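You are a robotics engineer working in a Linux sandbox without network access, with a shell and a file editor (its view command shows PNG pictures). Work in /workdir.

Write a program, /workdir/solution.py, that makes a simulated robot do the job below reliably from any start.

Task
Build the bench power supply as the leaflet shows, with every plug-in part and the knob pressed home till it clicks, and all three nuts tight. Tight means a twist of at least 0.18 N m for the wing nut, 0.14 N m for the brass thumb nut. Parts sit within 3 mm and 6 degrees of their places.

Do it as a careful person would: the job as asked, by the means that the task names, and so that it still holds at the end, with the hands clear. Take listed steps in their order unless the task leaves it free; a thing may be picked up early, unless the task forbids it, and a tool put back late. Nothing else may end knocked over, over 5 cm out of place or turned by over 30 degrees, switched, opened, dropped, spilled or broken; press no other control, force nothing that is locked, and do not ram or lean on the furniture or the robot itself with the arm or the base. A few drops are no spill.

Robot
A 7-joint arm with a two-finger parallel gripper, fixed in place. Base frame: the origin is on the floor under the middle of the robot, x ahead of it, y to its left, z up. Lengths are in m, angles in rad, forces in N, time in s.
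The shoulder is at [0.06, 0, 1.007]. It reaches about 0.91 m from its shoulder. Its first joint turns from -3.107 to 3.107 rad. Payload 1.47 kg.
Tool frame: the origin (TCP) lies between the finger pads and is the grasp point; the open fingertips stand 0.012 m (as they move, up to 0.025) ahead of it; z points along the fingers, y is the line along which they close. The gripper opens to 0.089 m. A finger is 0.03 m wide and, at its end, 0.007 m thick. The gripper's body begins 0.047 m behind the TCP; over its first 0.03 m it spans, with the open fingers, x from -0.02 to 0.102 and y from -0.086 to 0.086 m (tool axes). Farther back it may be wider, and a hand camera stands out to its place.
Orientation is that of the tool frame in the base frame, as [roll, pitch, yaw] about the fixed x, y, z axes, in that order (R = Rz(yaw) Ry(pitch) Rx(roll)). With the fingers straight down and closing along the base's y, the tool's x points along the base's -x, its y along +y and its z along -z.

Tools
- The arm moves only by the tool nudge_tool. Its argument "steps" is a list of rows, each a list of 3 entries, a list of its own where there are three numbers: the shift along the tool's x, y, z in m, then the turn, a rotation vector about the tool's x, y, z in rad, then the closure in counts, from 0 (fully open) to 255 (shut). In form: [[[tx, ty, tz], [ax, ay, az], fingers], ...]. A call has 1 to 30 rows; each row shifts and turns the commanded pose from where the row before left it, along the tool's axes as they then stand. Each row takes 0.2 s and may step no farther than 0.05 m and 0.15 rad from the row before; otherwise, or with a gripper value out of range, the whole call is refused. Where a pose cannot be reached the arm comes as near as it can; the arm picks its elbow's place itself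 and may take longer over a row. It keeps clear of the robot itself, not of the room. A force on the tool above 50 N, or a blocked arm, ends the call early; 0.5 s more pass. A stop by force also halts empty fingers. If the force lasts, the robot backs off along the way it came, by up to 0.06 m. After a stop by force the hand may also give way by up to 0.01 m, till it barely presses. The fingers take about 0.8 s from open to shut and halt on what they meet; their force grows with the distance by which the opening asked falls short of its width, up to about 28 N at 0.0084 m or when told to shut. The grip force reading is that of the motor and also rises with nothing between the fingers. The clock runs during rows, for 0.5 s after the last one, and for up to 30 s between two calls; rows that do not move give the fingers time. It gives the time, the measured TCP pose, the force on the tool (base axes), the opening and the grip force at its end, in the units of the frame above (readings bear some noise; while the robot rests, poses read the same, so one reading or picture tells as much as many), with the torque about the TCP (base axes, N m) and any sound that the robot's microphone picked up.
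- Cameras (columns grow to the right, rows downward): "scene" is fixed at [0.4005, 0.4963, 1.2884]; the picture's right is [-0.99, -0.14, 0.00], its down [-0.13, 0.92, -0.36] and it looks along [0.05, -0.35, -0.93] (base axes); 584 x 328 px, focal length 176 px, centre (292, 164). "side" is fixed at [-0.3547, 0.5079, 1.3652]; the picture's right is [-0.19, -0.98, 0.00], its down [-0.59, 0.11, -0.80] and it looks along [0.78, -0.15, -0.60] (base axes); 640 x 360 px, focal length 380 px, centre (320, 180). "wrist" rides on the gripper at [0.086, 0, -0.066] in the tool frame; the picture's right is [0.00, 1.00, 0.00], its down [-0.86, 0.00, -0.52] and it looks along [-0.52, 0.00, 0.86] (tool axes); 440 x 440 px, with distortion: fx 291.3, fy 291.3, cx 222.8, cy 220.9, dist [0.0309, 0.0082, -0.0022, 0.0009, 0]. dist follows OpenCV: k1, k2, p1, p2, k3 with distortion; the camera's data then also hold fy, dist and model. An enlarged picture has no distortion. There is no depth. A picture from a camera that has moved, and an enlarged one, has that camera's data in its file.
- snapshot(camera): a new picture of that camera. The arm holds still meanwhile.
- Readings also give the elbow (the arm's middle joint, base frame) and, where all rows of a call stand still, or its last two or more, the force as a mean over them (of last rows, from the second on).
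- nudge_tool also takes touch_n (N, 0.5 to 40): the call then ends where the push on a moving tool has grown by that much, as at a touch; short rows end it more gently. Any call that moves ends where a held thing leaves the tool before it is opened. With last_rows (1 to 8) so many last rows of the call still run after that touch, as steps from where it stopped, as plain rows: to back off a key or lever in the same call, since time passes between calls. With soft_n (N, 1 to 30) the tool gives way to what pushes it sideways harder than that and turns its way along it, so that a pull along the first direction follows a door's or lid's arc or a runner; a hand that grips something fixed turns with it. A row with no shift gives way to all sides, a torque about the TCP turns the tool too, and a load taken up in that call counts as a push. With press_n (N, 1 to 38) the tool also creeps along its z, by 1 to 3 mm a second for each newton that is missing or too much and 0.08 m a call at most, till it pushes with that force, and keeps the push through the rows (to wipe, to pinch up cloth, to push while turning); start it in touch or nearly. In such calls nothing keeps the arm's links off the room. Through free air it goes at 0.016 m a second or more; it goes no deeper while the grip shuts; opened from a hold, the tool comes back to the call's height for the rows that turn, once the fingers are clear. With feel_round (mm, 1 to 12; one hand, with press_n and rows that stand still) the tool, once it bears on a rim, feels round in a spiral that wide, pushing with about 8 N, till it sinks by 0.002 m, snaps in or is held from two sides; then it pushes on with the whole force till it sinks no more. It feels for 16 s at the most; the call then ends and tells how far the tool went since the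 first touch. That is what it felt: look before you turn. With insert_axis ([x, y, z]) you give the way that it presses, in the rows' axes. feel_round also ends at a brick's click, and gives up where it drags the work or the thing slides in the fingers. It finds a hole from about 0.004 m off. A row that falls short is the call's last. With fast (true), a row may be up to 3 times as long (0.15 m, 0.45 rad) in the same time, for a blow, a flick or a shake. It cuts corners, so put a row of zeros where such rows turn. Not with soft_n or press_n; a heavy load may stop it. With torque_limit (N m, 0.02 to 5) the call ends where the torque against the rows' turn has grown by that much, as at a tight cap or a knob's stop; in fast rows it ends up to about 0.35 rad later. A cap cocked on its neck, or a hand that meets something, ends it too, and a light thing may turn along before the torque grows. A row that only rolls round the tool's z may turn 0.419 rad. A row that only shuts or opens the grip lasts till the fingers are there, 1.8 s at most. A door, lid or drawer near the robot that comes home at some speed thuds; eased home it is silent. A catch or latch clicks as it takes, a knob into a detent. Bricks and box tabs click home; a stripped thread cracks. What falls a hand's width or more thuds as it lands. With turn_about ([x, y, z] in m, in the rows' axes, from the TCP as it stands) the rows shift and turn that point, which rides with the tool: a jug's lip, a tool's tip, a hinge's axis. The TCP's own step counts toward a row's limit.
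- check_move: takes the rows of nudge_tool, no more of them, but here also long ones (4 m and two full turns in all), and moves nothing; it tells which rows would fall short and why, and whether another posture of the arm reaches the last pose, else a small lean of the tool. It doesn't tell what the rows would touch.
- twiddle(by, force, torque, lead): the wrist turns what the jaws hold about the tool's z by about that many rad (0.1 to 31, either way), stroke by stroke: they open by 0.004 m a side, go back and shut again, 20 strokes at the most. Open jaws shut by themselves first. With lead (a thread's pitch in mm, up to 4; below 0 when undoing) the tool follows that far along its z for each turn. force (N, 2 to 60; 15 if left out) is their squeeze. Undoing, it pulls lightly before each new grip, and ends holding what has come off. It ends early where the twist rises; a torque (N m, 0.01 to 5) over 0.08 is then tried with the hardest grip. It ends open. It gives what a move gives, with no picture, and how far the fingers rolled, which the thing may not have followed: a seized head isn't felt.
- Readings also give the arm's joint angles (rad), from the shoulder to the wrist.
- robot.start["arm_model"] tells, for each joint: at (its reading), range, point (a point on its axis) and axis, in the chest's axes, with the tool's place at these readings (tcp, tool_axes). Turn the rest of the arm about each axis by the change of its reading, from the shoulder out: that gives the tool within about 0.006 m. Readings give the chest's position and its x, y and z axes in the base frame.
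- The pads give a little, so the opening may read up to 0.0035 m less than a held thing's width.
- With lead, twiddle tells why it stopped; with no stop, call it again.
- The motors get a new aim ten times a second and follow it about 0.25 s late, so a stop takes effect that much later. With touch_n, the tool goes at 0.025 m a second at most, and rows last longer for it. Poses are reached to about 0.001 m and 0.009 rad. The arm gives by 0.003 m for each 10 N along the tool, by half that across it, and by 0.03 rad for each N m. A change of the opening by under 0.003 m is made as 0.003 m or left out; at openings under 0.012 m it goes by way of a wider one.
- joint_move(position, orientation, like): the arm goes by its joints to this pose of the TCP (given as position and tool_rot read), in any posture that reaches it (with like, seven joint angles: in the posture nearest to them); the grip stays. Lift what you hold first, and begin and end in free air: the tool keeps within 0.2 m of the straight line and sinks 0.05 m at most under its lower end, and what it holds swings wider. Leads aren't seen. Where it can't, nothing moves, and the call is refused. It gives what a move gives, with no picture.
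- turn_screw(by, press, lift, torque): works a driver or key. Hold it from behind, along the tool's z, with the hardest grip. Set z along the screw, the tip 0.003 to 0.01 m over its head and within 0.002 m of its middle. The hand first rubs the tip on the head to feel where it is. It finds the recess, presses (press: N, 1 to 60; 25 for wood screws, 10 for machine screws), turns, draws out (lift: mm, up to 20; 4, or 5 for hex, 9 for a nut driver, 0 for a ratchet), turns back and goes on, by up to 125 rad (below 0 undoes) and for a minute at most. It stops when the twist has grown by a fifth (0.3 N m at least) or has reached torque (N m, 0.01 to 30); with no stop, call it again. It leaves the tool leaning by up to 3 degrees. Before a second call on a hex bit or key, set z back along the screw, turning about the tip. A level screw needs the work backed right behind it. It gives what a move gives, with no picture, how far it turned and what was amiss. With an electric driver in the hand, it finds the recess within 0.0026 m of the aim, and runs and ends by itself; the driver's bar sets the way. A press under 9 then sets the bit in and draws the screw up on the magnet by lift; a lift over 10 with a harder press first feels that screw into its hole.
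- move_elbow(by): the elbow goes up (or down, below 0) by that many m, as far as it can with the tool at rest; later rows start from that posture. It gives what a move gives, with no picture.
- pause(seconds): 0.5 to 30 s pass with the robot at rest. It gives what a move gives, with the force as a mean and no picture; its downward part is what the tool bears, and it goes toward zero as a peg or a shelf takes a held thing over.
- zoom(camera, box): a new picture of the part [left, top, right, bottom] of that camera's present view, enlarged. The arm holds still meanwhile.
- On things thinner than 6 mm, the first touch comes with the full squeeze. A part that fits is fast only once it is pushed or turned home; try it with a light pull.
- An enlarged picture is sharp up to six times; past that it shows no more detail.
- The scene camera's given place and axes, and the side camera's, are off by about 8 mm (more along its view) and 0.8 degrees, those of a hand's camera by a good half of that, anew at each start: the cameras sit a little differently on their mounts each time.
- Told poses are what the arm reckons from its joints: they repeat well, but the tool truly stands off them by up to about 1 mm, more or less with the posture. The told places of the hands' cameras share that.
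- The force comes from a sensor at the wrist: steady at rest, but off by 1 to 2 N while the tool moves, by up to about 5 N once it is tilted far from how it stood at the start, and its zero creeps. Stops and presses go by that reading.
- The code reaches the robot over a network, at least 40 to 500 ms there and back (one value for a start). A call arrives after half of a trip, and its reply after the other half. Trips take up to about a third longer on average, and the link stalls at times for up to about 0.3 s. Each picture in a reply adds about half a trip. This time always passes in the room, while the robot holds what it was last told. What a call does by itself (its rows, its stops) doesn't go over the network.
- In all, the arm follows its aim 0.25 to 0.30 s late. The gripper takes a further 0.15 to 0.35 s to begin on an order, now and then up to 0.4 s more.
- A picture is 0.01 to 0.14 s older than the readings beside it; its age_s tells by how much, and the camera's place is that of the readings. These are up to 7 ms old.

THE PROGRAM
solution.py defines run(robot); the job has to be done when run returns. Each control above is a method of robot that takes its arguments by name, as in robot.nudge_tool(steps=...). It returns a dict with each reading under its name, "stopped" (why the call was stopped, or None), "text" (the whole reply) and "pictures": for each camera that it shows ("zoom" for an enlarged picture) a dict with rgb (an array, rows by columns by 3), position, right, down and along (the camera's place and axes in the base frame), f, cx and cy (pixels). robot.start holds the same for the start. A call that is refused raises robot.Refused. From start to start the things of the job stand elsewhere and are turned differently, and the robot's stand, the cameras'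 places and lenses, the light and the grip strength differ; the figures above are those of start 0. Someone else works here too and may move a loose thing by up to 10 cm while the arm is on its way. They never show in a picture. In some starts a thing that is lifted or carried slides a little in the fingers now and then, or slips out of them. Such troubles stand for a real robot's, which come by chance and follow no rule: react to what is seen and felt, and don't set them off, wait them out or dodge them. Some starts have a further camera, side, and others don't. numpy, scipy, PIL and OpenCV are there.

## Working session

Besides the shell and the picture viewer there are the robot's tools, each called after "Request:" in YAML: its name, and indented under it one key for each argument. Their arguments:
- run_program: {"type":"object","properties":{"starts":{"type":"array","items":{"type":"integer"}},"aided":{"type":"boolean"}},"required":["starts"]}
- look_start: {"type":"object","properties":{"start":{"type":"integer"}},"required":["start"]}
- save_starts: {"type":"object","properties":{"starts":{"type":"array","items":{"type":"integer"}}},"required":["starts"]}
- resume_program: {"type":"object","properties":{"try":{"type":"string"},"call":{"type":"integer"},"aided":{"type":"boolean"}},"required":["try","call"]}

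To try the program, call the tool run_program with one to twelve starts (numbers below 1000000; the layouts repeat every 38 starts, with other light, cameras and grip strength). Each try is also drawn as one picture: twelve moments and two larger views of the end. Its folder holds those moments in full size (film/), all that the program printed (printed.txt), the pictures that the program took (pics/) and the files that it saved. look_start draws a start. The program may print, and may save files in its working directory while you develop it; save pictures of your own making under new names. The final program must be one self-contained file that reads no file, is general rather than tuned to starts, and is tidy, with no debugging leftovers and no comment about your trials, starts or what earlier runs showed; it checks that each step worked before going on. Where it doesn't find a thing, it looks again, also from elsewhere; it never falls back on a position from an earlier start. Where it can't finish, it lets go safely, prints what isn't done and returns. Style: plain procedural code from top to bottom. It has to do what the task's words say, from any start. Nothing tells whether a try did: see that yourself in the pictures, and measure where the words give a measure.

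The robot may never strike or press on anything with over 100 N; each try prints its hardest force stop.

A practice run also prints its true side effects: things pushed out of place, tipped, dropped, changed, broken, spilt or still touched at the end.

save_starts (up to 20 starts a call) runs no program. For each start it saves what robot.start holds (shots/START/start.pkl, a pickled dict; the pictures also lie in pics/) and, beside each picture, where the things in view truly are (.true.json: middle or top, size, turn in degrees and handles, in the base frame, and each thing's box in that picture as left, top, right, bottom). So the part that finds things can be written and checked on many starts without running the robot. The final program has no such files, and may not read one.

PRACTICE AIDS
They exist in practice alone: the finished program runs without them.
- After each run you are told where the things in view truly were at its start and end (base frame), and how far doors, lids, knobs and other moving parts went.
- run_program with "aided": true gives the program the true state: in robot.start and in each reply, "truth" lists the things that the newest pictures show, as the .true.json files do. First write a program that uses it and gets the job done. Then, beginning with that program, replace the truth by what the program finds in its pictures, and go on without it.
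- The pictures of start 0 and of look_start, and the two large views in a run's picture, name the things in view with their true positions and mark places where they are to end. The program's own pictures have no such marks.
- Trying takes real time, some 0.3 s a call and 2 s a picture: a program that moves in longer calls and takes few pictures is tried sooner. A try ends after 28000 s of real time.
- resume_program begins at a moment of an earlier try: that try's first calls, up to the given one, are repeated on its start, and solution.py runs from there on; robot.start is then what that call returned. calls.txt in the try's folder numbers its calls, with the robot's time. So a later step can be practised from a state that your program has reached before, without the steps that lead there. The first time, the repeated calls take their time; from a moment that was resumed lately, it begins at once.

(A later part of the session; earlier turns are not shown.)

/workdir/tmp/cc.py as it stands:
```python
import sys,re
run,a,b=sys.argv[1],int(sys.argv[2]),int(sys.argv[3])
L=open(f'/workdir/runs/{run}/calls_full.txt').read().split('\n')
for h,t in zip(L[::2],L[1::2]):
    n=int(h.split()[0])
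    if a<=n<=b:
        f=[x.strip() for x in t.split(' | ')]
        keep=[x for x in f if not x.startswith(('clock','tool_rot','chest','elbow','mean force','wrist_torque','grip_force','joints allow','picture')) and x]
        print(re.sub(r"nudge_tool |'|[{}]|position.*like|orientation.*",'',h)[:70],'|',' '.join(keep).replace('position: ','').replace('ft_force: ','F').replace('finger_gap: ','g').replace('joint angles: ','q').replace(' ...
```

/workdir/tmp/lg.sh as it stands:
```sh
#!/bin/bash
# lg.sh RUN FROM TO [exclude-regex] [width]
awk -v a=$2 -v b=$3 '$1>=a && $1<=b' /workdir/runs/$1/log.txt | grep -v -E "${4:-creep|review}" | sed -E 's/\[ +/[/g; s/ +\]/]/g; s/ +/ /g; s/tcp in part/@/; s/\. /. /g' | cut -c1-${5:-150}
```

Request:
run_program:
  starts: [6,7,15,19,0,1,3,4,8,9,10,12]

```text
start 6: the program ran to its end; ended at 2477 s after 1608 calls; force stops 0; side effects: none; picture: runs/029_start6/film.png
truly, at the start (base frame, m): red rubber pad middle [0.499, 0.32, 0.762], turned -90.0 degrees; copper ring transformer middle [0.411, 0.353, 0.765], turned 22.0 degrees; steel clamp disc middle [0.319, 0.32, 0.764], turned -90.0 degrees; white spacer middle [0.226, -0.38, 0.746], turned 89.0 degrees; white spacer middle [0.395, -0.252, 0.768], turned -78.0 degrees; black meter panel middle [0.289, -0.02, 0.77], turned -90.0 degrees; orange plug-in relay middle [0.281, -0.324, 0.761], turned 156.0 degrees; white plug-in relay middle [0.54, -0.254, 0.761], turned 163.0 degrees; purple plug-in relay middle [0.506, -0.207, 0.774], turned -107.0 degrees; red blade fuse middle [0.506, 0.277, 0.758], turned -170.0 degrees; yellow blade fuse middle [0.393, 0.224, 0.756], turned 123.0 degrees; finned rectifier middle [0.308, 0.135, 0.765],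 turned 14.0 degrees; green regulator card middle [0.419, -0.365, 0.782], turned -90.0 degrees; green terminal block middle [0.402, -0.288, 0.757], turned 19.0 degrees; blue can capacitor middle [0.442, -0.247, 0.764], turned -65.0 degrees; blue can capacitor middle [0.292, -0.411, 0.764], turned 107.0 degrees
truly, at the end (base frame, m): red rubber pad middle [0.497, 0.077, 0.764], turned -91.0 degrees; copper ring transformer middle [0.497, 0.077, 0.78], turned 18.0 degrees; steel clamp disc middle [0.497, 0.077, 0.797], turned -96.0 degrees; white spacer middle [0.389, 0.055, 0.78], turned 158.0 degrees; white spacer middle [0.387, -0.095, 0.78], turned -84.0 degrees; black meter panel middle [0.388, -0.019, 0.807], turned -91.0 degrees; orange plug-in relay middle [0.445, -0.008, 0.787], turned -90.0 degrees; white plug-in relay middle [0.445, -0.046, 0.786], turned -90.0 degrees; purple plug-in relay middle [0.444, -0.084, 0.786], turned -90.0 degrees; red blade fuse middle [0.432, 0.088, 0.779], turned -90.0 degrees; yellow blade fuse middle [0.432, 0.042, 0.779], turned -90.0 degrees; finned rectifier middle [0.504, 0.01, 0.783], turned 90.0 degrees; green regulator card middle [0.493, -0.134, 0.795], turned -90.0 degrees; green terminal block middle [0.419, -0.136, 0.78], turned -90.0 degrees; blue can capacitor middle [0.503, -0.04, 0.784], turned -105.0 degrees; blue can capacitor middle [0.503, -0.084, 0.784], turned -107.0 degrees
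wing nut: the wing nut slipped out of the fingers
wing nut: there is no room to take hold of it
wing nut: the wing nut is nowhere to be seen
wing nut: the wing nut is nowhere to be seen
wing nut: the wing nut is nowhere to be seen
wing nut: the wing nut is nowhere to be seen
Skipped: the wing nut could not be fitted
capacitor: the capacitor has slid too far in the fingers
purple relay: the purple relay does not come away
thumb nut: the thumb nut took a twist of only 0.14 N m
Not done: wing nut, knob

start 7: the program ran to its end; ended at 1930 s after 1082 calls; force stops 0; side effects: none; picture: runs/029_start7/film.png
truly, at the start (base frame, m): red rubber pad middle [0.549, 0.27, 0.762], turned -90.0 degrees; copper ring transformer middle [0.454, 0.31, 0.765], turned -131.0 degrees; steel clamp disc middle [0.369, 0.27, 0.764], turned -90.0 degrees; white spacer middle [0.514, -0.26, 0.768], turned 46.0 degrees; white spacer middle [0.406, -0.479, 0.757], turned -177.0 degrees; black meter panel middle [0.339, -0.07, 0.77], turned -90.0 degrees; wing nut middle [0.369, 0.219, 0.757], turned 36.0 degrees; orange plug-in relay middle [0.488, -0.504, 0.75], turned -79.0 degrees; white plug-in relay middle [0.358, -0.385, 0.761], turned -176.0 degrees; purple plug-in relay middle [0.315, -0.278, 0.761], turned -54.0 degrees; red blade fuse middle [0.43, 0.178, 0.756], turned -111.0 degrees; yellow blade fuse middle [0.353, 0.125, 0.756], turned 121.0 degrees; finned rectifier middle [0.545, 0.156, 0.765], turned -18.0 degrees; green regulator card middle [0.469, -0.415, 0.782], turned -90.0 degrees; green terminal block middle [0.576, -0.482, 0.752], turned -90.0 degrees; blue can capacitor middle [0.37, -0.276, 0.764], turned 154.0 degrees
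truly, at the end (base frame, m): red rubber pad middle [0.548, 0.028, 0.764], turned -89.0 degrees; copper ring transformer middle [0.548, 0.028, 0.78], turned -150.0 degrees; steel clamp disc middle [0.548, 0.028, 0.797], turned -87.0 degrees; white spacer middle [0.438, 0.006, 0.78], turned 40.0 degrees; white spacer middle [0.439, -0.144, 0.78], turned -173.0 degrees; black meter panel middle [0.439, -0.069, 0.807], turned -90.0 degrees; orange plug-in relay middle [0.496, -0.057, 0.786], turned -90.0 degrees; white plug-in relay middle [0.496, -0.095, 0.786], turned -90.0 degrees; purple plug-in relay middle [0.497, -0.133, 0.786], turned -90.0 degrees; red blade fuse middle [0.483, 0.039, 0.779], turned -90.0 degrees; yellow blade fuse middle [0.483, -0.007, 0.779], turned -90.0 degrees; finned rectifier middle [0.555, -0.039, 0.783], turned -90.0 degrees; green regulator card middle [0.545, -0.183, 0.795], turned -90.0 degrees; green terminal block middle [0.471, -0.185, 0.78], turned -89.0 degrees; blue can capacitor middle [0.555, -0.089, 0.784], turned -145.0 degrees; blue can capacitor middle [0.555, -0.133, 0.784], turned 154.0 degrees
wing nut: the wing nut is not where it was seen
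terminal block: the pose is out of reach
The power supply is built.

start 15: the program ran to its end; ended at 1682 s after 1079 calls; force stops 0; side effects: none; picture: runs/029_start15/film.png
truly, at the start (base frame, m): red rubber pad middle [0.303, 0.685, 0.762], turned -45.0 degrees; copper ring transformer middle [0.217, 0.651, 0.765], turned -155.0 degrees; steel clamp disc middle [0.176, 0.558, 0.764], turned -45.0 degrees; white spacer middle [0.617, 0.216, 0.768], turned 160.0 degrees; white spacer middle [0.74, 0.059, 0.757], turned 59.0 degrees; black meter panel middle [0.395, 0.296, 0.77], turned -45.0 degrees; wing nut middle [0.19, 0.48, 0.757], turned 21.0 degrees; orange plug-in relay middle [0.608, 0.101, 0.761], turned -83.0 degrees; white plug-in relay middle [0.776, 0.135, 0.761], turned -56.0 degrees; purple plug-in relay middle [0.668, 0.335, 0.761], turned 34.0 degrees; red blade fuse middle [0.288, 0.535, 0.756], turned -148.0 degrees; yellow blade fuse middle [0.381, 0.672, 0.756], turned 12.0 degrees; finned rectifier middle [0.37, 0.591, 0.765], turned 61.0 degrees; green regulator card middle [0.731, 0.144, 0.782], turned -45.0 degrees; green terminal block middle [0.645, 0.142, 0.757], turned 53.0 degrees; blue can capacitor middle [0.64, 0.003, 0.763], turned 146.0 degrees
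truly, at the end (base frame, m): red rubber pad middle [0.474, 0.513, 0.764], turned -50.0 degrees; copper ring transformer middle [0.475, 0.513, 0.78], turned -169.0 degrees; steel clamp disc middle [0.475, 0.514, 0.797], turned -40.0 degrees; white spacer middle [0.519, 0.314, 0.78], turned 167.0 degrees; white spacer middle [0.413, 0.421, 0.78], turned 64.0 degrees; black meter panel middle [0.467, 0.367, 0.807], turned -45.0 degrees; wing nut middle [0.475, 0.513, 0.808], turned -68.0 degrees; orange plug-in relay middle [0.499, 0.417, 0.786], turned -45.0 degrees; white plug-in relay middle [0.526, 0.39, 0.786], turned -45.0 degrees; purple plug-in relay middle [0.552, 0.363, 0.786], turned -45.0 degrees; red blade fuse middle [0.421, 0.475, 0.779], turned -45.0 degrees; yellow blade fuse middle [0.454, 0.442, 0.779], turned 135.0 degrees; finned rectifier middle [0.527, 0.47, 0.783], turned 135.0 degrees; green regulator card middle [0.622, 0.361, 0.794], turned -45.0 degrees; green terminal block middle [0.571, 0.308, 0.78], turned -45.0 degrees; blue can capacitor middle [0.594, 0.404, 0.784], turned -85.0 degrees
wing nut: the fingers closed to 13 mm instead of 32 mm
yellow fuse: the fingers closed to 22 mm instead of 28 mm
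yellow fuse: the fingers closed to 22 mm instead of 28 mm
The power supply is built.

start 19: the program ran to its end; ended at 1770 s after 1092 calls; force stops 1, the hardest at 50 N; side effects: none; picture: runs/029_start19/film.png
truly, at the start (base frame, m): red rubber pad middle [0.268, 0.65, 0.762], turned -45.0 degrees; copper ring transformer middle [0.044, 0.535, 0.761], turned 26.0 degrees; steel clamp disc middle [0.141, 0.523, 0.764], turned -45.0 degrees; white spacer middle [0.572, 0.012, 0.768], turned -55.0 degrees; white spacer middle [0.699, 0.054, 0.768], turned 179.0 degrees; black meter panel middle [0.36, 0.261, 0.77], turned -45.0 degrees; wing nut middle [0.231, 0.438, 0.758], turned -59.0 degrees; orange plug-in relay middle [0.62, 0.127, 0.761], turned -62.0 degrees; white plug-in relay middle [0.638, 0.187, 0.761], turned -3.0 degrees; purple plug-in relay middle [0.532, 0.043, 0.761], turned -75.0 degrees; red blade fuse middle [0.253, 0.535, 0.756], turned 84.0 degrees; yellow blade fuse middle [0.309, 0.625, 0.758], turned -146.0 degrees; finned rectifier middle [0.378, 0.592, 0.765], turned 83.0 degrees; green regulator card middle [0.696, 0.109, 0.782], turned -45.0 degrees; green terminal block middle [0.759, 0.152, 0.757], turned 46.0 degrees; blue can capacitor middle [0.602, -0.061, 0.759], turned -136.0 degrees
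truly, at the end (base frame, m): red rubber pad middle [0.438, 0.477, 0.764], turned -44.0 degrees; copper ring transformer middle [0.438, 0.478, 0.78], turned 27.0 degrees; steel clamp disc middle [0.438, 0.478, 0.797], turned -51.0 degrees; white spacer middle [0.377, 0.384, 0.78], turned -93.0 degrees; white spacer middle [0.483, 0.279, 0.78], turned -178.0 degrees; black meter panel middle [0.429, 0.332, 0.807], turned -45.0 degrees; wing nut middle [0.438, 0.477, 0.808], turned -80.0 degrees; orange plug-in relay middle [0.462, 0.381, 0.786], turned -45.0 degrees; white plug-in relay middle [0.489, 0.354, 0.786], turned -45.0 degrees; purple plug-in relay middle [0.516, 0.327, 0.786], turned -45.0 degrees; red blade fuse middle [0.384, 0.439, 0.779], turned -45.0 degrees; yellow blade fuse middle [0.417, 0.407, 0.779], turned -45.0 degrees; finned rectifier middle [0.49, 0.435, 0.783], turned 135.0 degrees; green regulator card middle [0.585, 0.326, 0.795], turned -45.0 degrees; green terminal block middle [0.534, 0.272, 0.78], turned -45.0 degrees; blue can capacitor middle [0.557, 0.368, 0.784], turned -175.0 degrees
capacitor: the capacitor is not where it was seen
meter panel: the meter panel slipped out of the fingers
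The power supply is built.

start 0: the program ran to its end; ended at 2062 s after 1284 calls; force stops 0; side effects: none; picture: runs/029_start0/film.png
truly, at the start (base frame, m): red rubber pad middle [0.233, 0.614, 0.762], turned -45.0 degrees; copper ring transformer middle [0.047, 0.446, 0.765], turned -44.0 degrees; steel clamp disc middle [0.105, 0.487, 0.764], turned -45.0 degrees; white spacer middle [0.485, 0.113, 0.768], turned -17.0 degrees; white spacer middle [0.661, 0.016, 0.768], turned -67.0 degrees; black meter panel middle [0.325, 0.226, 0.77], turned -45.0 degrees; wing nut middle [0.357, 0.559, 0.758], turned 138.0 degrees; orange plug-in relay middle [0.736, 0.084, 0.761], turned -34.0 degrees; white plug-in relay middle [0.616, 0.113, 0.761], turned 14.0 degrees; purple plug-in relay middle [0.686, 0.218, 0.761], turned -50.0 degrees; red blade fuse middle [0.113, 0.408, 0.756], turned -137.0 degrees; yellow blade fuse middle [0.256, 0.343, 0.756], turned -62.0 degrees; finned rectifier middle [0.177, 0.476, 0.765], turned -177.0 degrees; green regulator card middle [0.66, 0.074, 0.782], turned -45.0 degrees; green terminal block middle [0.579, -0.047, 0.757], turned -95.0 degrees; blue can capacitor middle [0.539, 0.146, 0.763], turned 84.0 degrees
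truly, at the end (base frame, m): red rubber pad middle [0.403, 0.441, 0.764], turned -42.0 degrees; copper ring transformer middle [0.403, 0.442, 0.78], turned -43.0 degrees; steel clamp disc middle [0.403, 0.442, 0.797], turned -50.0 degrees; white spacer middle [0.342, 0.349, 0.78], turned -36.0 degrees; white spacer middle [0.447, 0.243, 0.78], turned -62.0 degrees; black meter panel middle [0.394, 0.296, 0.807], turned -45.0 degrees; wing nut middle [0.403, 0.442, 0.808], turned 25.0 degrees; orange plug-in relay middle [0.427, 0.345, 0.786], turned -45.0 degrees; white plug-in relay middle [0.454, 0.318, 0.786], turned -45.0 degrees; purple plug-in relay middle [0.481, 0.292, 0.786], turned -45.0 degrees; red blade fuse middle [0.349, 0.404, 0.779], turned -45.0 degrees; yellow blade fuse middle [0.382, 0.371, 0.779], turned -45.0 degrees; finned rectifier middle [0.456, 0.399, 0.783], turned -45.0 degrees; green regulator card middle [0.55, 0.29, 0.795], turned -45.0 degrees; green terminal block middle [0.499, 0.236, 0.78], turned -45.0 degrees; blue can capacitor middle [0.491, 0.364, 0.784], turned -24.0 degrees
rubber pad: DROPPED on purpose
capacitor: DROPPED on purpose
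regulator card: DROPPED on purpose
regulator card: the fingers closed to 56 mm instead of 52 mm
yellow fuse: DROPPED on purpose
The power supply is built.

start 1: the program ran to its end; ended at 1657 s after 1111 calls; force stops 0; side effects: none; picture: runs/029_start1/film.png
truly, at the start (base frame, m): red rubber pad middle [0.162, 0.685, 0.762], turned -45.0 degrees; copper ring transformer middle [0.095, 0.645, 0.765], turned -56.0 degrees; steel clamp disc middle [0.035, 0.558, 0.764], turned -45.0 degrees; white spacer middle [0.464, 0.232, 0.768], turned 34.0 degrees; white spacer middle [0.623, 0.121, 0.768], turned -65.0 degrees; black meter panel middle [0.254, 0.296, 0.77], turned -45.0 degrees; wing nut middle [0.148, 0.492, 0.757], turned -48.0 degrees; orange plug-in relay middle [0.5, 0.123, 0.761], turned -57.0 degrees; white plug-in relay middle [0.642, 0.072, 0.75], turned -107.0 degrees; purple plug-in relay middle [0.434, 0.192, 0.761], turned -107.0 degrees; red blade fuse middle [0.049, 0.477, 0.756], turned 156.0 degrees; yellow blade fuse middle [0.148, 0.573, 0.756], turned 122.0 degrees; finned rectifier middle [0.104, 0.436, 0.765], turned 45.0 degrees; green regulator card middle [0.59, 0.144, 0.782], turned -45.0 degrees; green terminal block middle [0.411, 0.133, 0.757], turned 27.0 degrees; blue can capacitor middle [0.522, 0.0, 0.763], turned 47.0 degrees
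truly, at the end (base frame, m): red rubber pad middle [0.333, 0.513, 0.764], turned -40.0 degrees; copper ring transformer middle [0.333, 0.513, 0.78], turned -55.0 degrees; steel clamp disc middle [0.333, 0.512, 0.797], turned -40.0 degrees; white spacer middle [0.377, 0.314, 0.78], turned 35.0 degrees; white spacer middle [0.272, 0.42, 0.78], turned -69.0 degrees; black meter panel middle [0.325, 0.367, 0.807], turned -45.0 degrees; wing nut middle [0.333, 0.513, 0.808], turned -117.0 degrees; orange plug-in relay middle [0.357, 0.416, 0.786], turned -45.0 degrees; white plug-in relay middle [0.383, 0.389, 0.786], turned -45.0 degrees; purple plug-in relay middle [0.41, 0.363, 0.786], turned -45.0 degrees; red blade fuse middle [0.279, 0.475, 0.779], turned -45.0 degrees; yellow blade fuse middle [0.312, 0.442, 0.779], turned -45.0 degrees; finned rectifier middle [0.385, 0.47, 0.783], turned -45.0 degrees; green regulator card middle [0.48, 0.362, 0.795], turned -45.0 degrees; green terminal block middle [0.429, 0.308, 0.78], turned -45.0 degrees; blue can capacitor middle [0.452, 0.404, 0.784], turned 5.0 degrees
transformer: DROPPED on purpose
capacitor: DROPPED on purpose
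orange relay: DROPPED on purpose
knob: DROPPED on purpose
The power supply is built.

start 3: the program ran to its end; ended at 1978 s after 1325 calls; force stops 0; side effects: none; picture: runs/029_start3/film.png
truly, at the start (base frame, m): red rubber pad middle [0.268, 0.65, 0.762], turned -45.0 degrees; copper ring transformer middle [0.192, 0.595, 0.765], turned 116.0 degrees; steel clamp disc middle [0.141, 0.523, 0.764], turned -45.0 degrees; white spacer middle [0.808, 0.145, 0.768], turned 55.0 degrees; white spacer middle [0.743, 0.152, 0.768], turned 140.0 degrees; black meter panel middle [0.36, 0.261, 0.77], turned -45.0 degrees; wing nut middle [0.373, 0.579, 0.757], turned -56.0 degrees; orange plug-in relay middle [0.616, 0.074, 0.761], turned 16.0 degrees; white plug-in relay middle [0.633, 0.202, 0.761], turned -173.0 degrees; purple plug-in relay middle [0.764, 0.211, 0.761], turned 134.0 degrees; red blade fuse middle [0.17, 0.45, 0.756], turned -93.0 degrees; yellow blade fuse middle [0.206, 0.463, 0.756], turned 141.0 degrees; finned rectifier middle [0.247, 0.531, 0.765], turned 29.0 degrees; green regulator card middle [0.696, 0.109, 0.782], turned -45.0 degrees; green terminal block middle [0.783, 0.087, 0.746], turned 66.0 degrees; blue can capacitor middle [0.504, 0.064, 0.763], turned 122.0 degrees
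truly, at the end (base frame, m): red rubber pad middle [0.44, 0.477, 0.764], turned -60.0 degrees; copper ring transformer middle [0.44, 0.477, 0.78], turned 132.0 degrees; steel clamp disc middle [0.44, 0.477, 0.797], turned -42.0 degrees; white spacer middle [0.378, 0.385, 0.78], turned 104.0 degrees; white spacer middle [0.485, 0.278, 0.78], turned 133.0 degrees; black meter panel middle [0.432, 0.332, 0.807], turned -45.0 degrees; wing nut middle [0.44, 0.477, 0.808], turned -116.0 degrees; orange plug-in relay middle [0.464, 0.38, 0.786], turned -45.0 degrees; white plug-in relay middle [0.491, 0.354, 0.786], turned -45.0 degrees; purple plug-in relay middle [0.517, 0.327, 0.786], turned -45.0 degrees; red blade fuse middle [0.386, 0.438, 0.779], turned -45.0 degrees; yellow blade fuse middle [0.418, 0.406, 0.779], turned -45.0 degrees; finned rectifier middle [0.492, 0.434, 0.784], turned -45.0 degrees; green regulator card middle [0.587, 0.326, 0.795], turned -45.0 degrees; green terminal block middle [0.536, 0.272, 0.78], turned -45.0 degrees; blue can capacitor middle [0.527, 0.399, 0.784], turned 76.0 degrees
clamp disc: DROPPED on purpose
rectifier: DROPPED on purpose
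white relay: DROPPED on purpose
spacer: DROPPED on purpose
thumb nut: DROPPED on purpose
The power supply is built.

start 4: the program ran to its end; ended at 2631 s after 1412 calls; force stops 0; side effects: none; picture: runs/029_start4/film.png
truly, at the start (base frame, m): red rubber pad middle [0.549, 0.27, 0.762], turned -90.0 degrees; copper ring transformer middle [0.454, 0.227, 0.765], turned -115.0 degrees; steel clamp disc middle [0.369, 0.27, 0.764], turned -90.0 degrees; white spacer middle [0.296, -0.348, 0.768], turned -166.0 degrees; white spacer middle [0.452, -0.338, 0.768], turned -172.0 degrees; black meter panel middle [0.339, -0.07, 0.77], turned -90.0 degrees; wing nut middle [0.359, 0.195, 0.759], turned -90.0 degrees; orange plug-in relay middle [0.521, -0.467, 0.761], turned -81.0 degrees; white plug-in relay middle [0.516, -0.335, 0.761], turned -4.0 degrees; purple plug-in relay middle [0.588, -0.282, 0.761], turned -93.0 degrees; red blade fuse middle [0.588, 0.118, 0.756], turned -170.0 degrees; yellow blade fuse middle [0.593, 0.189, 0.756], turned -158.0 degrees; finned rectifier middle [0.363, 0.111, 0.765], turned -18.0 degrees; green regulator card middle [0.469, -0.415, 0.782], turned -90.0 degrees; green terminal block middle [0.392, -0.503, 0.746], turned 69.0 degrees; blue can capacitor middle [0.526, -0.246, 0.763], turned 22.0 degrees
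truly, at the end (base frame, m): red rubber pad middle [0.549, 0.028, 0.764], turned -96.0 degrees; copper ring transformer middle [0.548, 0.028, 0.78], turned -120.0 degrees; steel clamp disc middle [0.549, 0.027, 0.797], turned -95.0 degrees; white spacer middle [0.439, 0.006, 0.78], turned -179.0 degrees; white spacer middle [0.439, -0.144, 0.78], turned -149.0 degrees; black meter panel middle [0.439, -0.069, 0.807], turned -90.0 degrees; wing nut middle [0.548, 0.028, 0.808], turned 134.0 degrees; orange plug-in relay middle [0.497, -0.057, 0.786], turned -90.0 degrees; white plug-in relay middle [0.497, -0.095, 0.786], turned -90.0 degrees; purple plug-in relay middle [0.496, -0.133, 0.786], turned -90.0 degrees; red blade fuse middle [0.483, 0.039, 0.779], turned -90.0 degrees; yellow blade fuse middle [0.483, -0.007, 0.779], turned -90.0 degrees; finned rectifier middle [0.555, -0.04, 0.783], turned -90.0 degrees; green regulator card middle [0.545, -0.183, 0.795], turned -90.0 degrees; green terminal block middle [0.471, -0.185, 0.78], turned -91.0 degrees; blue can capacitor middle [0.555, -0.09, 0.784], turned -109.0 degrees
rubber pad: the rubber pad has slid too far in the fingers
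wing nut: DROPPED on purpose
capacitor: the capacitor slipped out of the fingers
terminal block: DROPPED on purpose
white relay: the white relay slipped out of the fingers
purple relay: DROPPED on purpose
yellow fuse: the fingers closed to 22 mm instead of 28 mm
yellow fuse: the fingers closed to 22 mm instead of 28 mm
yellow fuse: the fingers closed to 22 mm instead of 28 mm
spacer: DROPPED on purpose
meter panel: the meter panel slipped out of the fingers
Not done: knob

start 8: the program ran to its end; ended at 1989 s after 1304 calls; force stops 0; side effects: none; picture: runs/029_start8/film.png
truly, at the start (base frame, m): red rubber pad middle [0.339, 0.65, 0.762], turned -45.0 degrees; copper ring transformer middle [0.275, 0.586, 0.765], turned -45.0 degrees; steel clamp disc middle [0.211, 0.523, 0.764], turned -45.0 degrees; white spacer middle [0.583, 0.18, 0.768], turned -124.0 degrees; white spacer middle [0.594, 0.082, 0.768], turned 175.0 degrees; black meter panel middle [0.431, 0.261, 0.77], turned -45.0 degrees; wing nut middle [0.332, 0.336, 0.758], turned -39.0 degrees; orange plug-in relay middle [0.711, -0.01, 0.761], turned -163.0 degrees; white plug-in relay middle [0.73, 0.2, 0.761], turned -70.0 degrees; purple plug-in relay middle [0.724, 0.272, 0.774], turned -45.0 degrees; red blade fuse middle [0.408, 0.626, 0.756], turned -45.0 degrees; yellow blade fuse middle [0.289, 0.519, 0.756], turned -48.0 degrees; finned rectifier middle [0.438, 0.577, 0.765], turned 33.0 degrees; green regulator card middle [0.767, 0.109, 0.782], turned -45.0 degrees; green terminal block middle [0.786, 0.026, 0.746], turned -133.0 degrees; blue can capacitor middle [0.671, 0.218, 0.772], turned -45.0 degrees
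truly, at the end (base frame, m): red rubber pad middle [0.511, 0.478, 0.764], turned -51.0 degrees; copper ring transformer middle [0.51, 0.478, 0.78], turned -51.0 degrees; steel clamp disc middle [0.51, 0.478, 0.797], turned -45.0 degrees; white spacer middle [0.554, 0.279, 0.78], turned -101.0 degrees; white spacer middle [0.448, 0.386, 0.78], turned -166.0 degrees; black meter panel middle [0.501, 0.331, 0.807], turned -45.0 degrees; wing nut middle [0.51, 0.478, 0.808], turned 47.0 degrees; orange plug-in relay middle [0.534, 0.381, 0.786], turned -45.0 degrees; white plug-in relay middle [0.56, 0.354, 0.786], turned -45.0 degrees; purple plug-in relay middle [0.587, 0.327, 0.786], turned -45.0 degrees; red blade fuse middle [0.456, 0.439, 0.779], turned -45.0 degrees; yellow blade fuse middle [0.489, 0.407, 0.779], turned -45.0 degrees; finned rectifier middle [0.562, 0.435, 0.783], turned -45.0 degrees; green regulator card middle [0.737, 0.153, 0.757], turned 104.0 degrees; green terminal block middle [0.605, 0.272, 0.78], turned 135.0 degrees; blue can capacitor middle [0.628, 0.368, 0.784], turned -24.0 degrees
rubber pad: DROPPED on purpose
wing nut: DROPPED on purpose
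capacitor: the capacitor is not where it was seen
regulator card: DROPPED on purpose
regulator card: there is no room to take hold of it
regulator card: there is no room to take hold of it
regulator card: there is no room to take hold of it
regulator card: there is no room to take hold of it
regulator card: there is no room to take hold of it
Skipped: the regulator card could not be fitted
spacer: DROPPED on purpose
knob: DROPPED on purpose
knob: a finger met something 8 mm short of the grasp
Not done: regulator card

start 9: the program ran to its end; ended at 2792 s after 1873 calls; force stops 0; side effects: psu can0 on the floor; picture: runs/029_start9/film.png
truly, at the start (base frame, m): red rubber pad middle [0.268, 0.721, 0.762], turned -45.0 degrees; copper ring transformer middle [0.187, 0.667, 0.765], turned -117.0 degrees; steel clamp disc middle [0.141, 0.593, 0.764], turned -45.0 degrees; white spacer middle [0.461, 0.127, 0.746], turned -43.0 degrees; white spacer middle [0.614, 0.165, 0.768], turned -67.0 degrees; black meter panel middle [0.36, 0.332, 0.77], turned -45.0 degrees; wing nut middle [0.292, 0.468, 0.758], turned -86.0 degrees; orange plug-in relay middle [0.702, 0.125, 0.761], turned -35.0 degrees; white plug-in relay middle [0.75, 0.131, 0.755], turned -52.0 degrees; purple plug-in relay middle [0.623, 0.364, 0.761], turned 10.0 degrees; red blade fuse middle [0.172, 0.552, 0.756], turned 99.0 degrees; yellow blade fuse middle [0.354, 0.649, 0.756], turned 66.0 degrees; finned rectifier middle [0.382, 0.611, 0.765], turned 30.0 degrees; green regulator card middle [0.696, 0.18, 0.782], turned -45.0 degrees; green terminal block middle [0.672, 0.207, 0.757], turned 28.0 degrees; blue can capacitor middle [0.508, 0.242, 0.763],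 turned 40.0 degrees
truly, at the end (base frame, m): red rubber pad middle [0.439, 0.547, 0.764], turned -47.0 degrees; copper ring transformer middle [0.44, 0.547, 0.78], turned -102.0 degrees; steel clamp disc middle [0.439, 0.548, 0.797], turned -59.0 degrees; white spacer middle [0.378, 0.455, 0.78], turned -137.0 degrees; white spacer middle [0.484, 0.349, 0.78], turned -65.0 degrees; black meter panel middle [0.431, 0.401, 0.807], turned -45.0 degrees; wing nut middle [0.439, 0.547, 0.808], turned -117.0 degrees; orange plug-in relay middle [0.463, 0.451, 0.786], turned -45.0 degrees; white plug-in relay middle [0.49, 0.424, 0.786], turned -45.0 degrees; purple plug-in relay middle [0.517, 0.397, 0.786], turned -45.0 degrees; red blade fuse middle [0.385, 0.509, 0.779], turned 135.0 degrees; yellow blade fuse middle [0.418, 0.477, 0.779], turned 135.0 degrees; finned rectifier middle [0.492, 0.505, 0.783], turned -45.0 degrees; green regulator card middle [0.587, 0.396, 0.794], turned -45.0 degrees; green terminal block middle [0.536, 0.342, 0.78], turned 135.0 degrees; blue can capacitor middle [0.255, 0.068, 0.013], turned 100.0 degrees
clamp disc: DROPPED on purpose
capacitor: DROPPED on purpose
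capacitor: the capacitor is nowhere to be seen
capacitor: the capacitor is nowhere to be seen
capacitor: the capacitor is nowhere to be seen
capacitor: the capacitor is nowhere to be seen
capacitor: the capacitor is not where it was seen
Skipped: the capacitor could not be fitted
capacitor: the capacitor is nowhere to be seen
terminal block: DROPPED on purpose
yellow fuse: DROPPED on purpose
thumb nut: DROPPED on purpose
Not done: capacitor, knob

start 10: the program ran to its end; ended at 2751 s after 1625 calls; force stops 0; side effects: none; picture: runs/029_start10/film.png
truly, at the start (base frame, m): red rubber pad middle [0.162, 0.756, 0.762], turned -45.0 degrees; copper ring transformer middle [0.055, 0.73, 0.765], turned -168.0 degrees; steel clamp disc middle [0.035, 0.629, 0.764], turned -45.0 degrees; white spacer middle [0.486, 0.358, 0.768], turned -79.0 degrees; white spacer middle [0.607, 0.141, 0.757], turned 28.0 degrees; black meter panel middle [0.254, 0.367, 0.77], turned -45.0 degrees; wing nut middle [0.169, 0.501, 0.757], turned 117.0 degrees; orange plug-in relay middle [0.517, 0.275, 0.761], turned -148.0 degrees; white plug-in relay middle [0.665, 0.185, 0.755], turned -59.0 degrees; purple plug-in relay middle [0.425, 0.265, 0.761], turned 134.0 degrees; red blade fuse middle [0.172, 0.658, 0.756], turned -70.0 degrees; yellow blade fuse middle [0.134, 0.47, 0.756], turned -149.0 degrees; finned rectifier middle [0.251, 0.667, 0.765], turned 38.0 degrees; green regulator card middle [0.59, 0.215, 0.782], turned -45.0 degrees; green terminal block middle [0.658, 0.241, 0.757], turned 78.0 degrees; blue can capacitor middle [0.462, 0.332, 0.764], turned 80.0 degrees
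truly, at the end (base frame, m): red rubber pad middle [0.334, 0.584, 0.764], turned -49.0 degrees; copper ring transformer middle [0.334, 0.585, 0.78], turned -156.0 degrees; steel clamp disc middle [0.334, 0.585, 0.797], turned -42.0 degrees; white spacer middle [0.272, 0.491, 0.78], turned -110.0 degrees; white spacer middle [0.378, 0.386, 0.78], turned 26.0 degrees; black meter panel middle [0.288, 0.401, 0.76], turned -45.0 degrees; wing nut middle [0.334, 0.584, 0.808], turned 62.0 degrees; orange plug-in relay middle [0.357, 0.488, 0.786], turned -45.0 degrees; white plug-in relay middle [0.384, 0.461, 0.786], turned -45.0 degrees; purple plug-in relay middle [0.411, 0.434, 0.786], turned -45.0 degrees; red blade fuse middle [0.28, 0.546, 0.779], turned 135.0 degrees; yellow blade fuse middle [0.312, 0.514, 0.779], turned 135.0 degrees; finned rectifier middle [0.386, 0.541, 0.783], turned -45.0 degrees; green regulator card middle [0.48, 0.432, 0.795], turned -45.0 degrees; green terminal block middle [0.429, 0.379, 0.78], turned -45.0 degrees; blue can capacitor middle [0.421, 0.506, 0.784], turned 26.0 degrees
wing nut: DROPPED on purpose
wing nut: the fingers closed to 13 mm on the wing nut
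wing nut: the arm fell short of its aim
rectifier: DROPPED on purpose
regulator card: DROPPED on purpose
purple relay: the purple relay is not where it was seen
meter panel: DROPPED on purpose
meter panel: there is no room to take hold of it
meter panel: the meter panel is nowhere to be seen
meter panel: there is no room to take hold of it
meter panel: there is no room to take hold of it
meter panel: the meter panel is nowhere to be seen
Skipped: the meter panel could not be fitted
knob: the knob is not felt in its socket
knob: the knob is not felt in its socket
knob: the knob is not felt in its socket
knob: the knob is not felt in its socket
knob: the knob is not felt in its socket
knob: the knob is not felt in its socket
Skipped: the knob could not be fitted
Not done: meter panel, knob

start 12: the program ran to its end; ended at 1917 s after 1323 calls; force stops 0; side effects: none; picture: runs/029_start12/film.png
truly, at the start (base frame, m): red rubber pad middle [0.549, 0.32, 0.762], turned -90.0 degrees; copper ring transformer middle [0.462, 0.36, 0.765], turned -93.0 degrees; steel clamp disc middle [0.369, 0.32, 0.764], turned -90.0 degrees; white spacer middle [0.517, -0.209, 0.768], turned 115.0 degrees; white spacer middle [0.515, -0.296, 0.768], turned -11.0 degrees; black meter panel middle [0.339, -0.02, 0.77], turned -90.0 degrees; wing nut middle [0.333, 0.129, 0.757], turned -8.0 degrees; orange plug-in relay middle [0.391, -0.265, 0.761], turned 173.0 degrees; white plug-in relay middle [0.524, -0.25, 0.761], turned 133.0 degrees; purple plug-in relay middle [0.582, -0.432, 0.756], turned -94.0 degrees; red blade fuse middle [0.404, 0.232, 0.756], turned -71.0 degrees; yellow blade fuse middle [0.376, 0.154, 0.756], turned -165.0 degrees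; finned rectifier middle [0.59, 0.221, 0.765], turned 10.0 degrees; green regulator card middle [0.469, -0.365, 0.782], turned -90.0 degrees; green terminal block middle [0.394, -0.441, 0.746], turned 122.0 degrees; blue can capacitor middle [0.463, -0.242, 0.764], turned -36.0 degrees
truly, at the end (base frame, m): red rubber pad middle [0.548, 0.077, 0.764], turned -84.0 degrees; copper ring transformer middle [0.549, 0.078, 0.78], turned -156.0 degrees; steel clamp disc middle [0.549, 0.078, 0.797], turned -97.0 degrees; white spacer middle [0.44, -0.094, 0.78], turned -173.0 degrees; white spacer middle [0.44, 0.056, 0.78], turned -4.0 degrees; black meter panel middle [0.439, -0.02, 0.807], turned -90.0 degrees; wing nut middle [0.549, 0.078, 0.808], turned -68.0 degrees; orange plug-in relay middle [0.497, -0.007, 0.786], turned -90.0 degrees; white plug-in relay middle [0.497, -0.045, 0.786], turned -90.0 degrees; purple plug-in relay middle [0.497, -0.083, 0.786], turned -90.0 degrees; red blade fuse middle [0.484, 0.089, 0.779], turned -90.0 degrees; yellow blade fuse middle [0.484, 0.043, 0.779], turned -90.0 degrees; finned rectifier middle [0.555, 0.01, 0.783], turned 90.0 degrees; green regulator card middle [0.545, -0.133, 0.794], turned -90.0 degrees; green terminal block middle [0.471, -0.135, 0.78], turned -90.0 degrees; blue can capacitor middle [0.555, -0.084, 0.784], turned -153.0 degrees
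transformer: the transformer slipped out of the fingers
transformer: DROPPED on purpose
capacitor: the capacitor slipped out of the fingers
capacitor: DROPPED on purpose
rectifier: the rectifier is not where it was seen
orange relay: the orange relay slipped out of the fingers
orange relay: the orange relay is not where it was seen
orange relay: DROPPED on purpose
spacer: DROPPED on purpose
The power supply is built.
```

```bash
cd /workdir/tmp; grep -n -B1 "force on the tool\|above 50\|50 N" ../runs/029_start19/calls_full.txt | grep -v touch_n | grep -E "^[0-9]+-[0-9]+ " | head; grep -o "stopped[^|]*" ../runs/029_start19/calls_full.txt | sed -E 's/[0-9.]+/N/g' | sort | uniq -c | cut -c1-200
```

```text
1901-953 nudge_tool {'steps': 5, 'press_n': 2, 'torque_limit': 0.11} 
1903-954 nudge_tool {'steps': 2} 
1905-955 nudge_tool {'steps': 16} 
1907-956 nudge_tool {'steps': 2} 
1909-957 nudge_tool {'steps': 1} 
1911-958 nudge_tool {'steps': 1} 
1913-959 nudge_tool {'steps': 1} 
1915-960 nudge_tool {'steps': 1} 
1917-961 nudge_tool {'steps': 13, 'press_n': 2, 'torque_limit': 0.11} 
1919-962 nudge_tool {'steps': 2} 
      2 stopped in row N: it sank and bears again, or is held from two sides; the commanded pose is now the measured one
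     41 stopped in row N: the force on the tool changed by as much as was asked; the commanded pose now lies on the row's line, as far along as the tool got
      1 stopped in row N: the force on the tool passed its limit at N N (the readings are from after the stop); the commanded pose is now the measured one
      1 stopped in row N: the held thing left the tool; the commanded pose is now the measured one
      3 stopped in row N: the torque grew by the amount asked; the commanded pose is now the measured one
```

```bash
cd /workdir/tmp; grep -B1 "passed its limit" ../runs/029_start19/calls_full.txt | head -1; n=$(grep -B1 "passed its limit" ../runs/029_start19/calls_full.txt | head -1 | cut -d' ' -f1); python cc.py 029_start19 $((n-4)) $((n+3)) 170; ./lg.sh 029_start19 $((n-22)) $((n+12)) 'review|CHECK|rise' 150
```

```text
953 nudge_tool {'steps': 5, 'press_n': 2, 'torque_limit': 0.11} 
949 zoom camera: wrist, box: [0, 0, 440, 440]  | 1.02 times; it has an f cx and cy of its own
950 steps: 6, touch_n: 3.0  | [0.3786 0.3845 0.8374] F[-0.1 -0.4 -0.3] g0.0272 q[0.895 0.272 -0.017 2.096 0.01 0.775 1.653]
951 steps: 5, touch_n: 3.0  | [0.3785 0.3845 0.8339] F[0.4 -0.7 -0.3] g0.0272 q[0.895 0.278 -0.017 2.1 0.01 0.766 1.653]
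952 steps: 2  | [0.3787 0.3845 0.834] F[1.0 0.0 -0.1] g0.0179 q[0.895 0.278 -0.019 2.1 0.01 0.766 1.66]
953 steps: 5, press_n: 2, torque_limit: 0.11  | [0.3765 0.384 0.8298] F[-2.5 -1.4 2.1] g0.0175 q[1.545 0.379 -0.702 2.077 0.346 0.822 3.091] stops so far: 1 the hardest at 50 N stopped in row 5: the force on the tool p
954 steps: 2  | [0.3783 0.3838 0.8299] F[1.0 -0.8 0.9] g0.0256 q[1.515 0.372 -0.679 2.075 0.346 0.822 3.082] stops so far: 1 the hardest at 50 N
955 steps: 16  | [0.378 0.3846 0.8333] F[0.3 -0.4 -0.2] g0.0256 q[0.639 0.297 0.244 2.082 -0.073 0.792 -2.904] stops so far: 1 the hardest at 50 N
956 steps: 2  | [0.3779 0.3848 0.833] F[-0.1 -0.5 -0.3] g0.0175 q[0.641 0.297 0.244 2.082 -0.077 0.792 -2.901] stops so far: 1 the hardest at 50 N
 931 grip 19.8 19.2 27.7 [0.6, -0.6, -0.2] short -0.06 False
 932 ref thumb nut c0.00 e0.91 [396.92 10.88 6.36] up [0. -0. 1.] [-0.23 0.34 -0.23] [-0. -0. 0.]
 933 creep 0 [-0.33 0. 0.34] [-0.02 -0.11 -0.13] [-0.3, -0.3, -1.0] None
 938 held thumb nut c0.00 e0.96 [-74.84 100.84 77.14] up [-0. -0. 1.] [0.06 -0.15 0.07] [0.01 0. -0.]
 939 local [-0.34 0.07 0.11] [0. 0. -0.1] 389 449
 941 creep 6.55 [0.49 -0.28 -0.13] [-0.08 0.09 0.08] [0.1, -0.2, -0.4] None
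 942 creep 4.5 [0.41 0.07 0.02] [-0.08 0.09 0.08] [0.2, -0.1, -0.6] None
 943 creep -2.5 [-0.29 -0.07 3.72] [-0.08 0.09 0.08] [0.2, -0.6, 0.1] stopped in row 4: the for
 943 in 0 1.22 drop 0.0 [-0.29 -0.07]
 949 local [-0.05 0.07 0.3] [0. 0. 0.06] 442 528
 950 creep 4 [0.15 -0. -0.01] [-0.09 0.11 0.23] [-0.1, -0.4, -0.3] None
 951 creep 0 [0.08 -0.07 0.49] [-0.09 0.11 0.23] [0.4, -0.7, -0.3] None
 953 turn 1.8 [-75.96 98.45 78.21] aim [0. 0. 0.] [-2.5, -1.4, 2.1] [-0.1, -0.2, 0.11] 0.0175 ['stops so far: 1, the hardest at 50 N', 'stopped in row
 956 turn 1.8 [-75.54 100.01 81.41] aim [0.72 -0.39 0.4] [-0.1, -0.5, -0.3] [0.07, 0.0, 0.01] 0.0175 ['stops so far: 1, the hardest at 50 N']
 957 turn 1.8 [-75.61 100.08 81.41] aim [0.79 -0.46 0.4] [0.0, -1.4, -0.7] [0.18, 0.01, 0.02] 0.0175 ['stops so far: 1, the hardest at 50 N']
 958 turn 1.8 [-75.61 100.08 81.31] aim [0.79 -0.46 0.5] [-0.6, -0.8, 0.4] [0.24, 0.0, -0.01] 0.0175 ['stops so far: 1, the hardest at 50 N']
 959 turn 1.8 [-75.69 100.15 81.31] aim [0.86 -0.53 0.5] [-0.3, -0.8, 0.0] [0.3, -0.02, -0.01] 0.0175 ['stops so far: 1, the hardest at 50 N']
 960 turn 1.8 [-75.76 100.08 81.31] aim [0.93 -0.46 0.5] [2.2, 1.2, -0.3] [0.32, 0.0, 0.02] 0.0175 ['stops so far: 1, the hardest at 50 N']
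 961 turn 7.0 [-75.75 99.66 80.11] aim [0.9 -0.07 -0.01] [1.0, 2.5, 0.0] [0.22, 0.12, 0.02] 0.0175 ['stops so far: 1, the hardest at 50 N']
 964 turn 7.0 [-75.68 98.88 82.31] aim [0.86 0.75 -0.5] [-0.7, 0.0, -0.6] [0.11, 0.0, 0.02] 0.0175 ['stops so far: 1, the hardest at 50 N']
 965 turn 13.0 [-75.61 98.95 80.51] aim [0.77 0.65 -0.03] [-0.2, 0.8, 0.5] [0.2, -0.02, -0.02] 0.0175 ['stops so far: 1, the hardest at 50 N']
```

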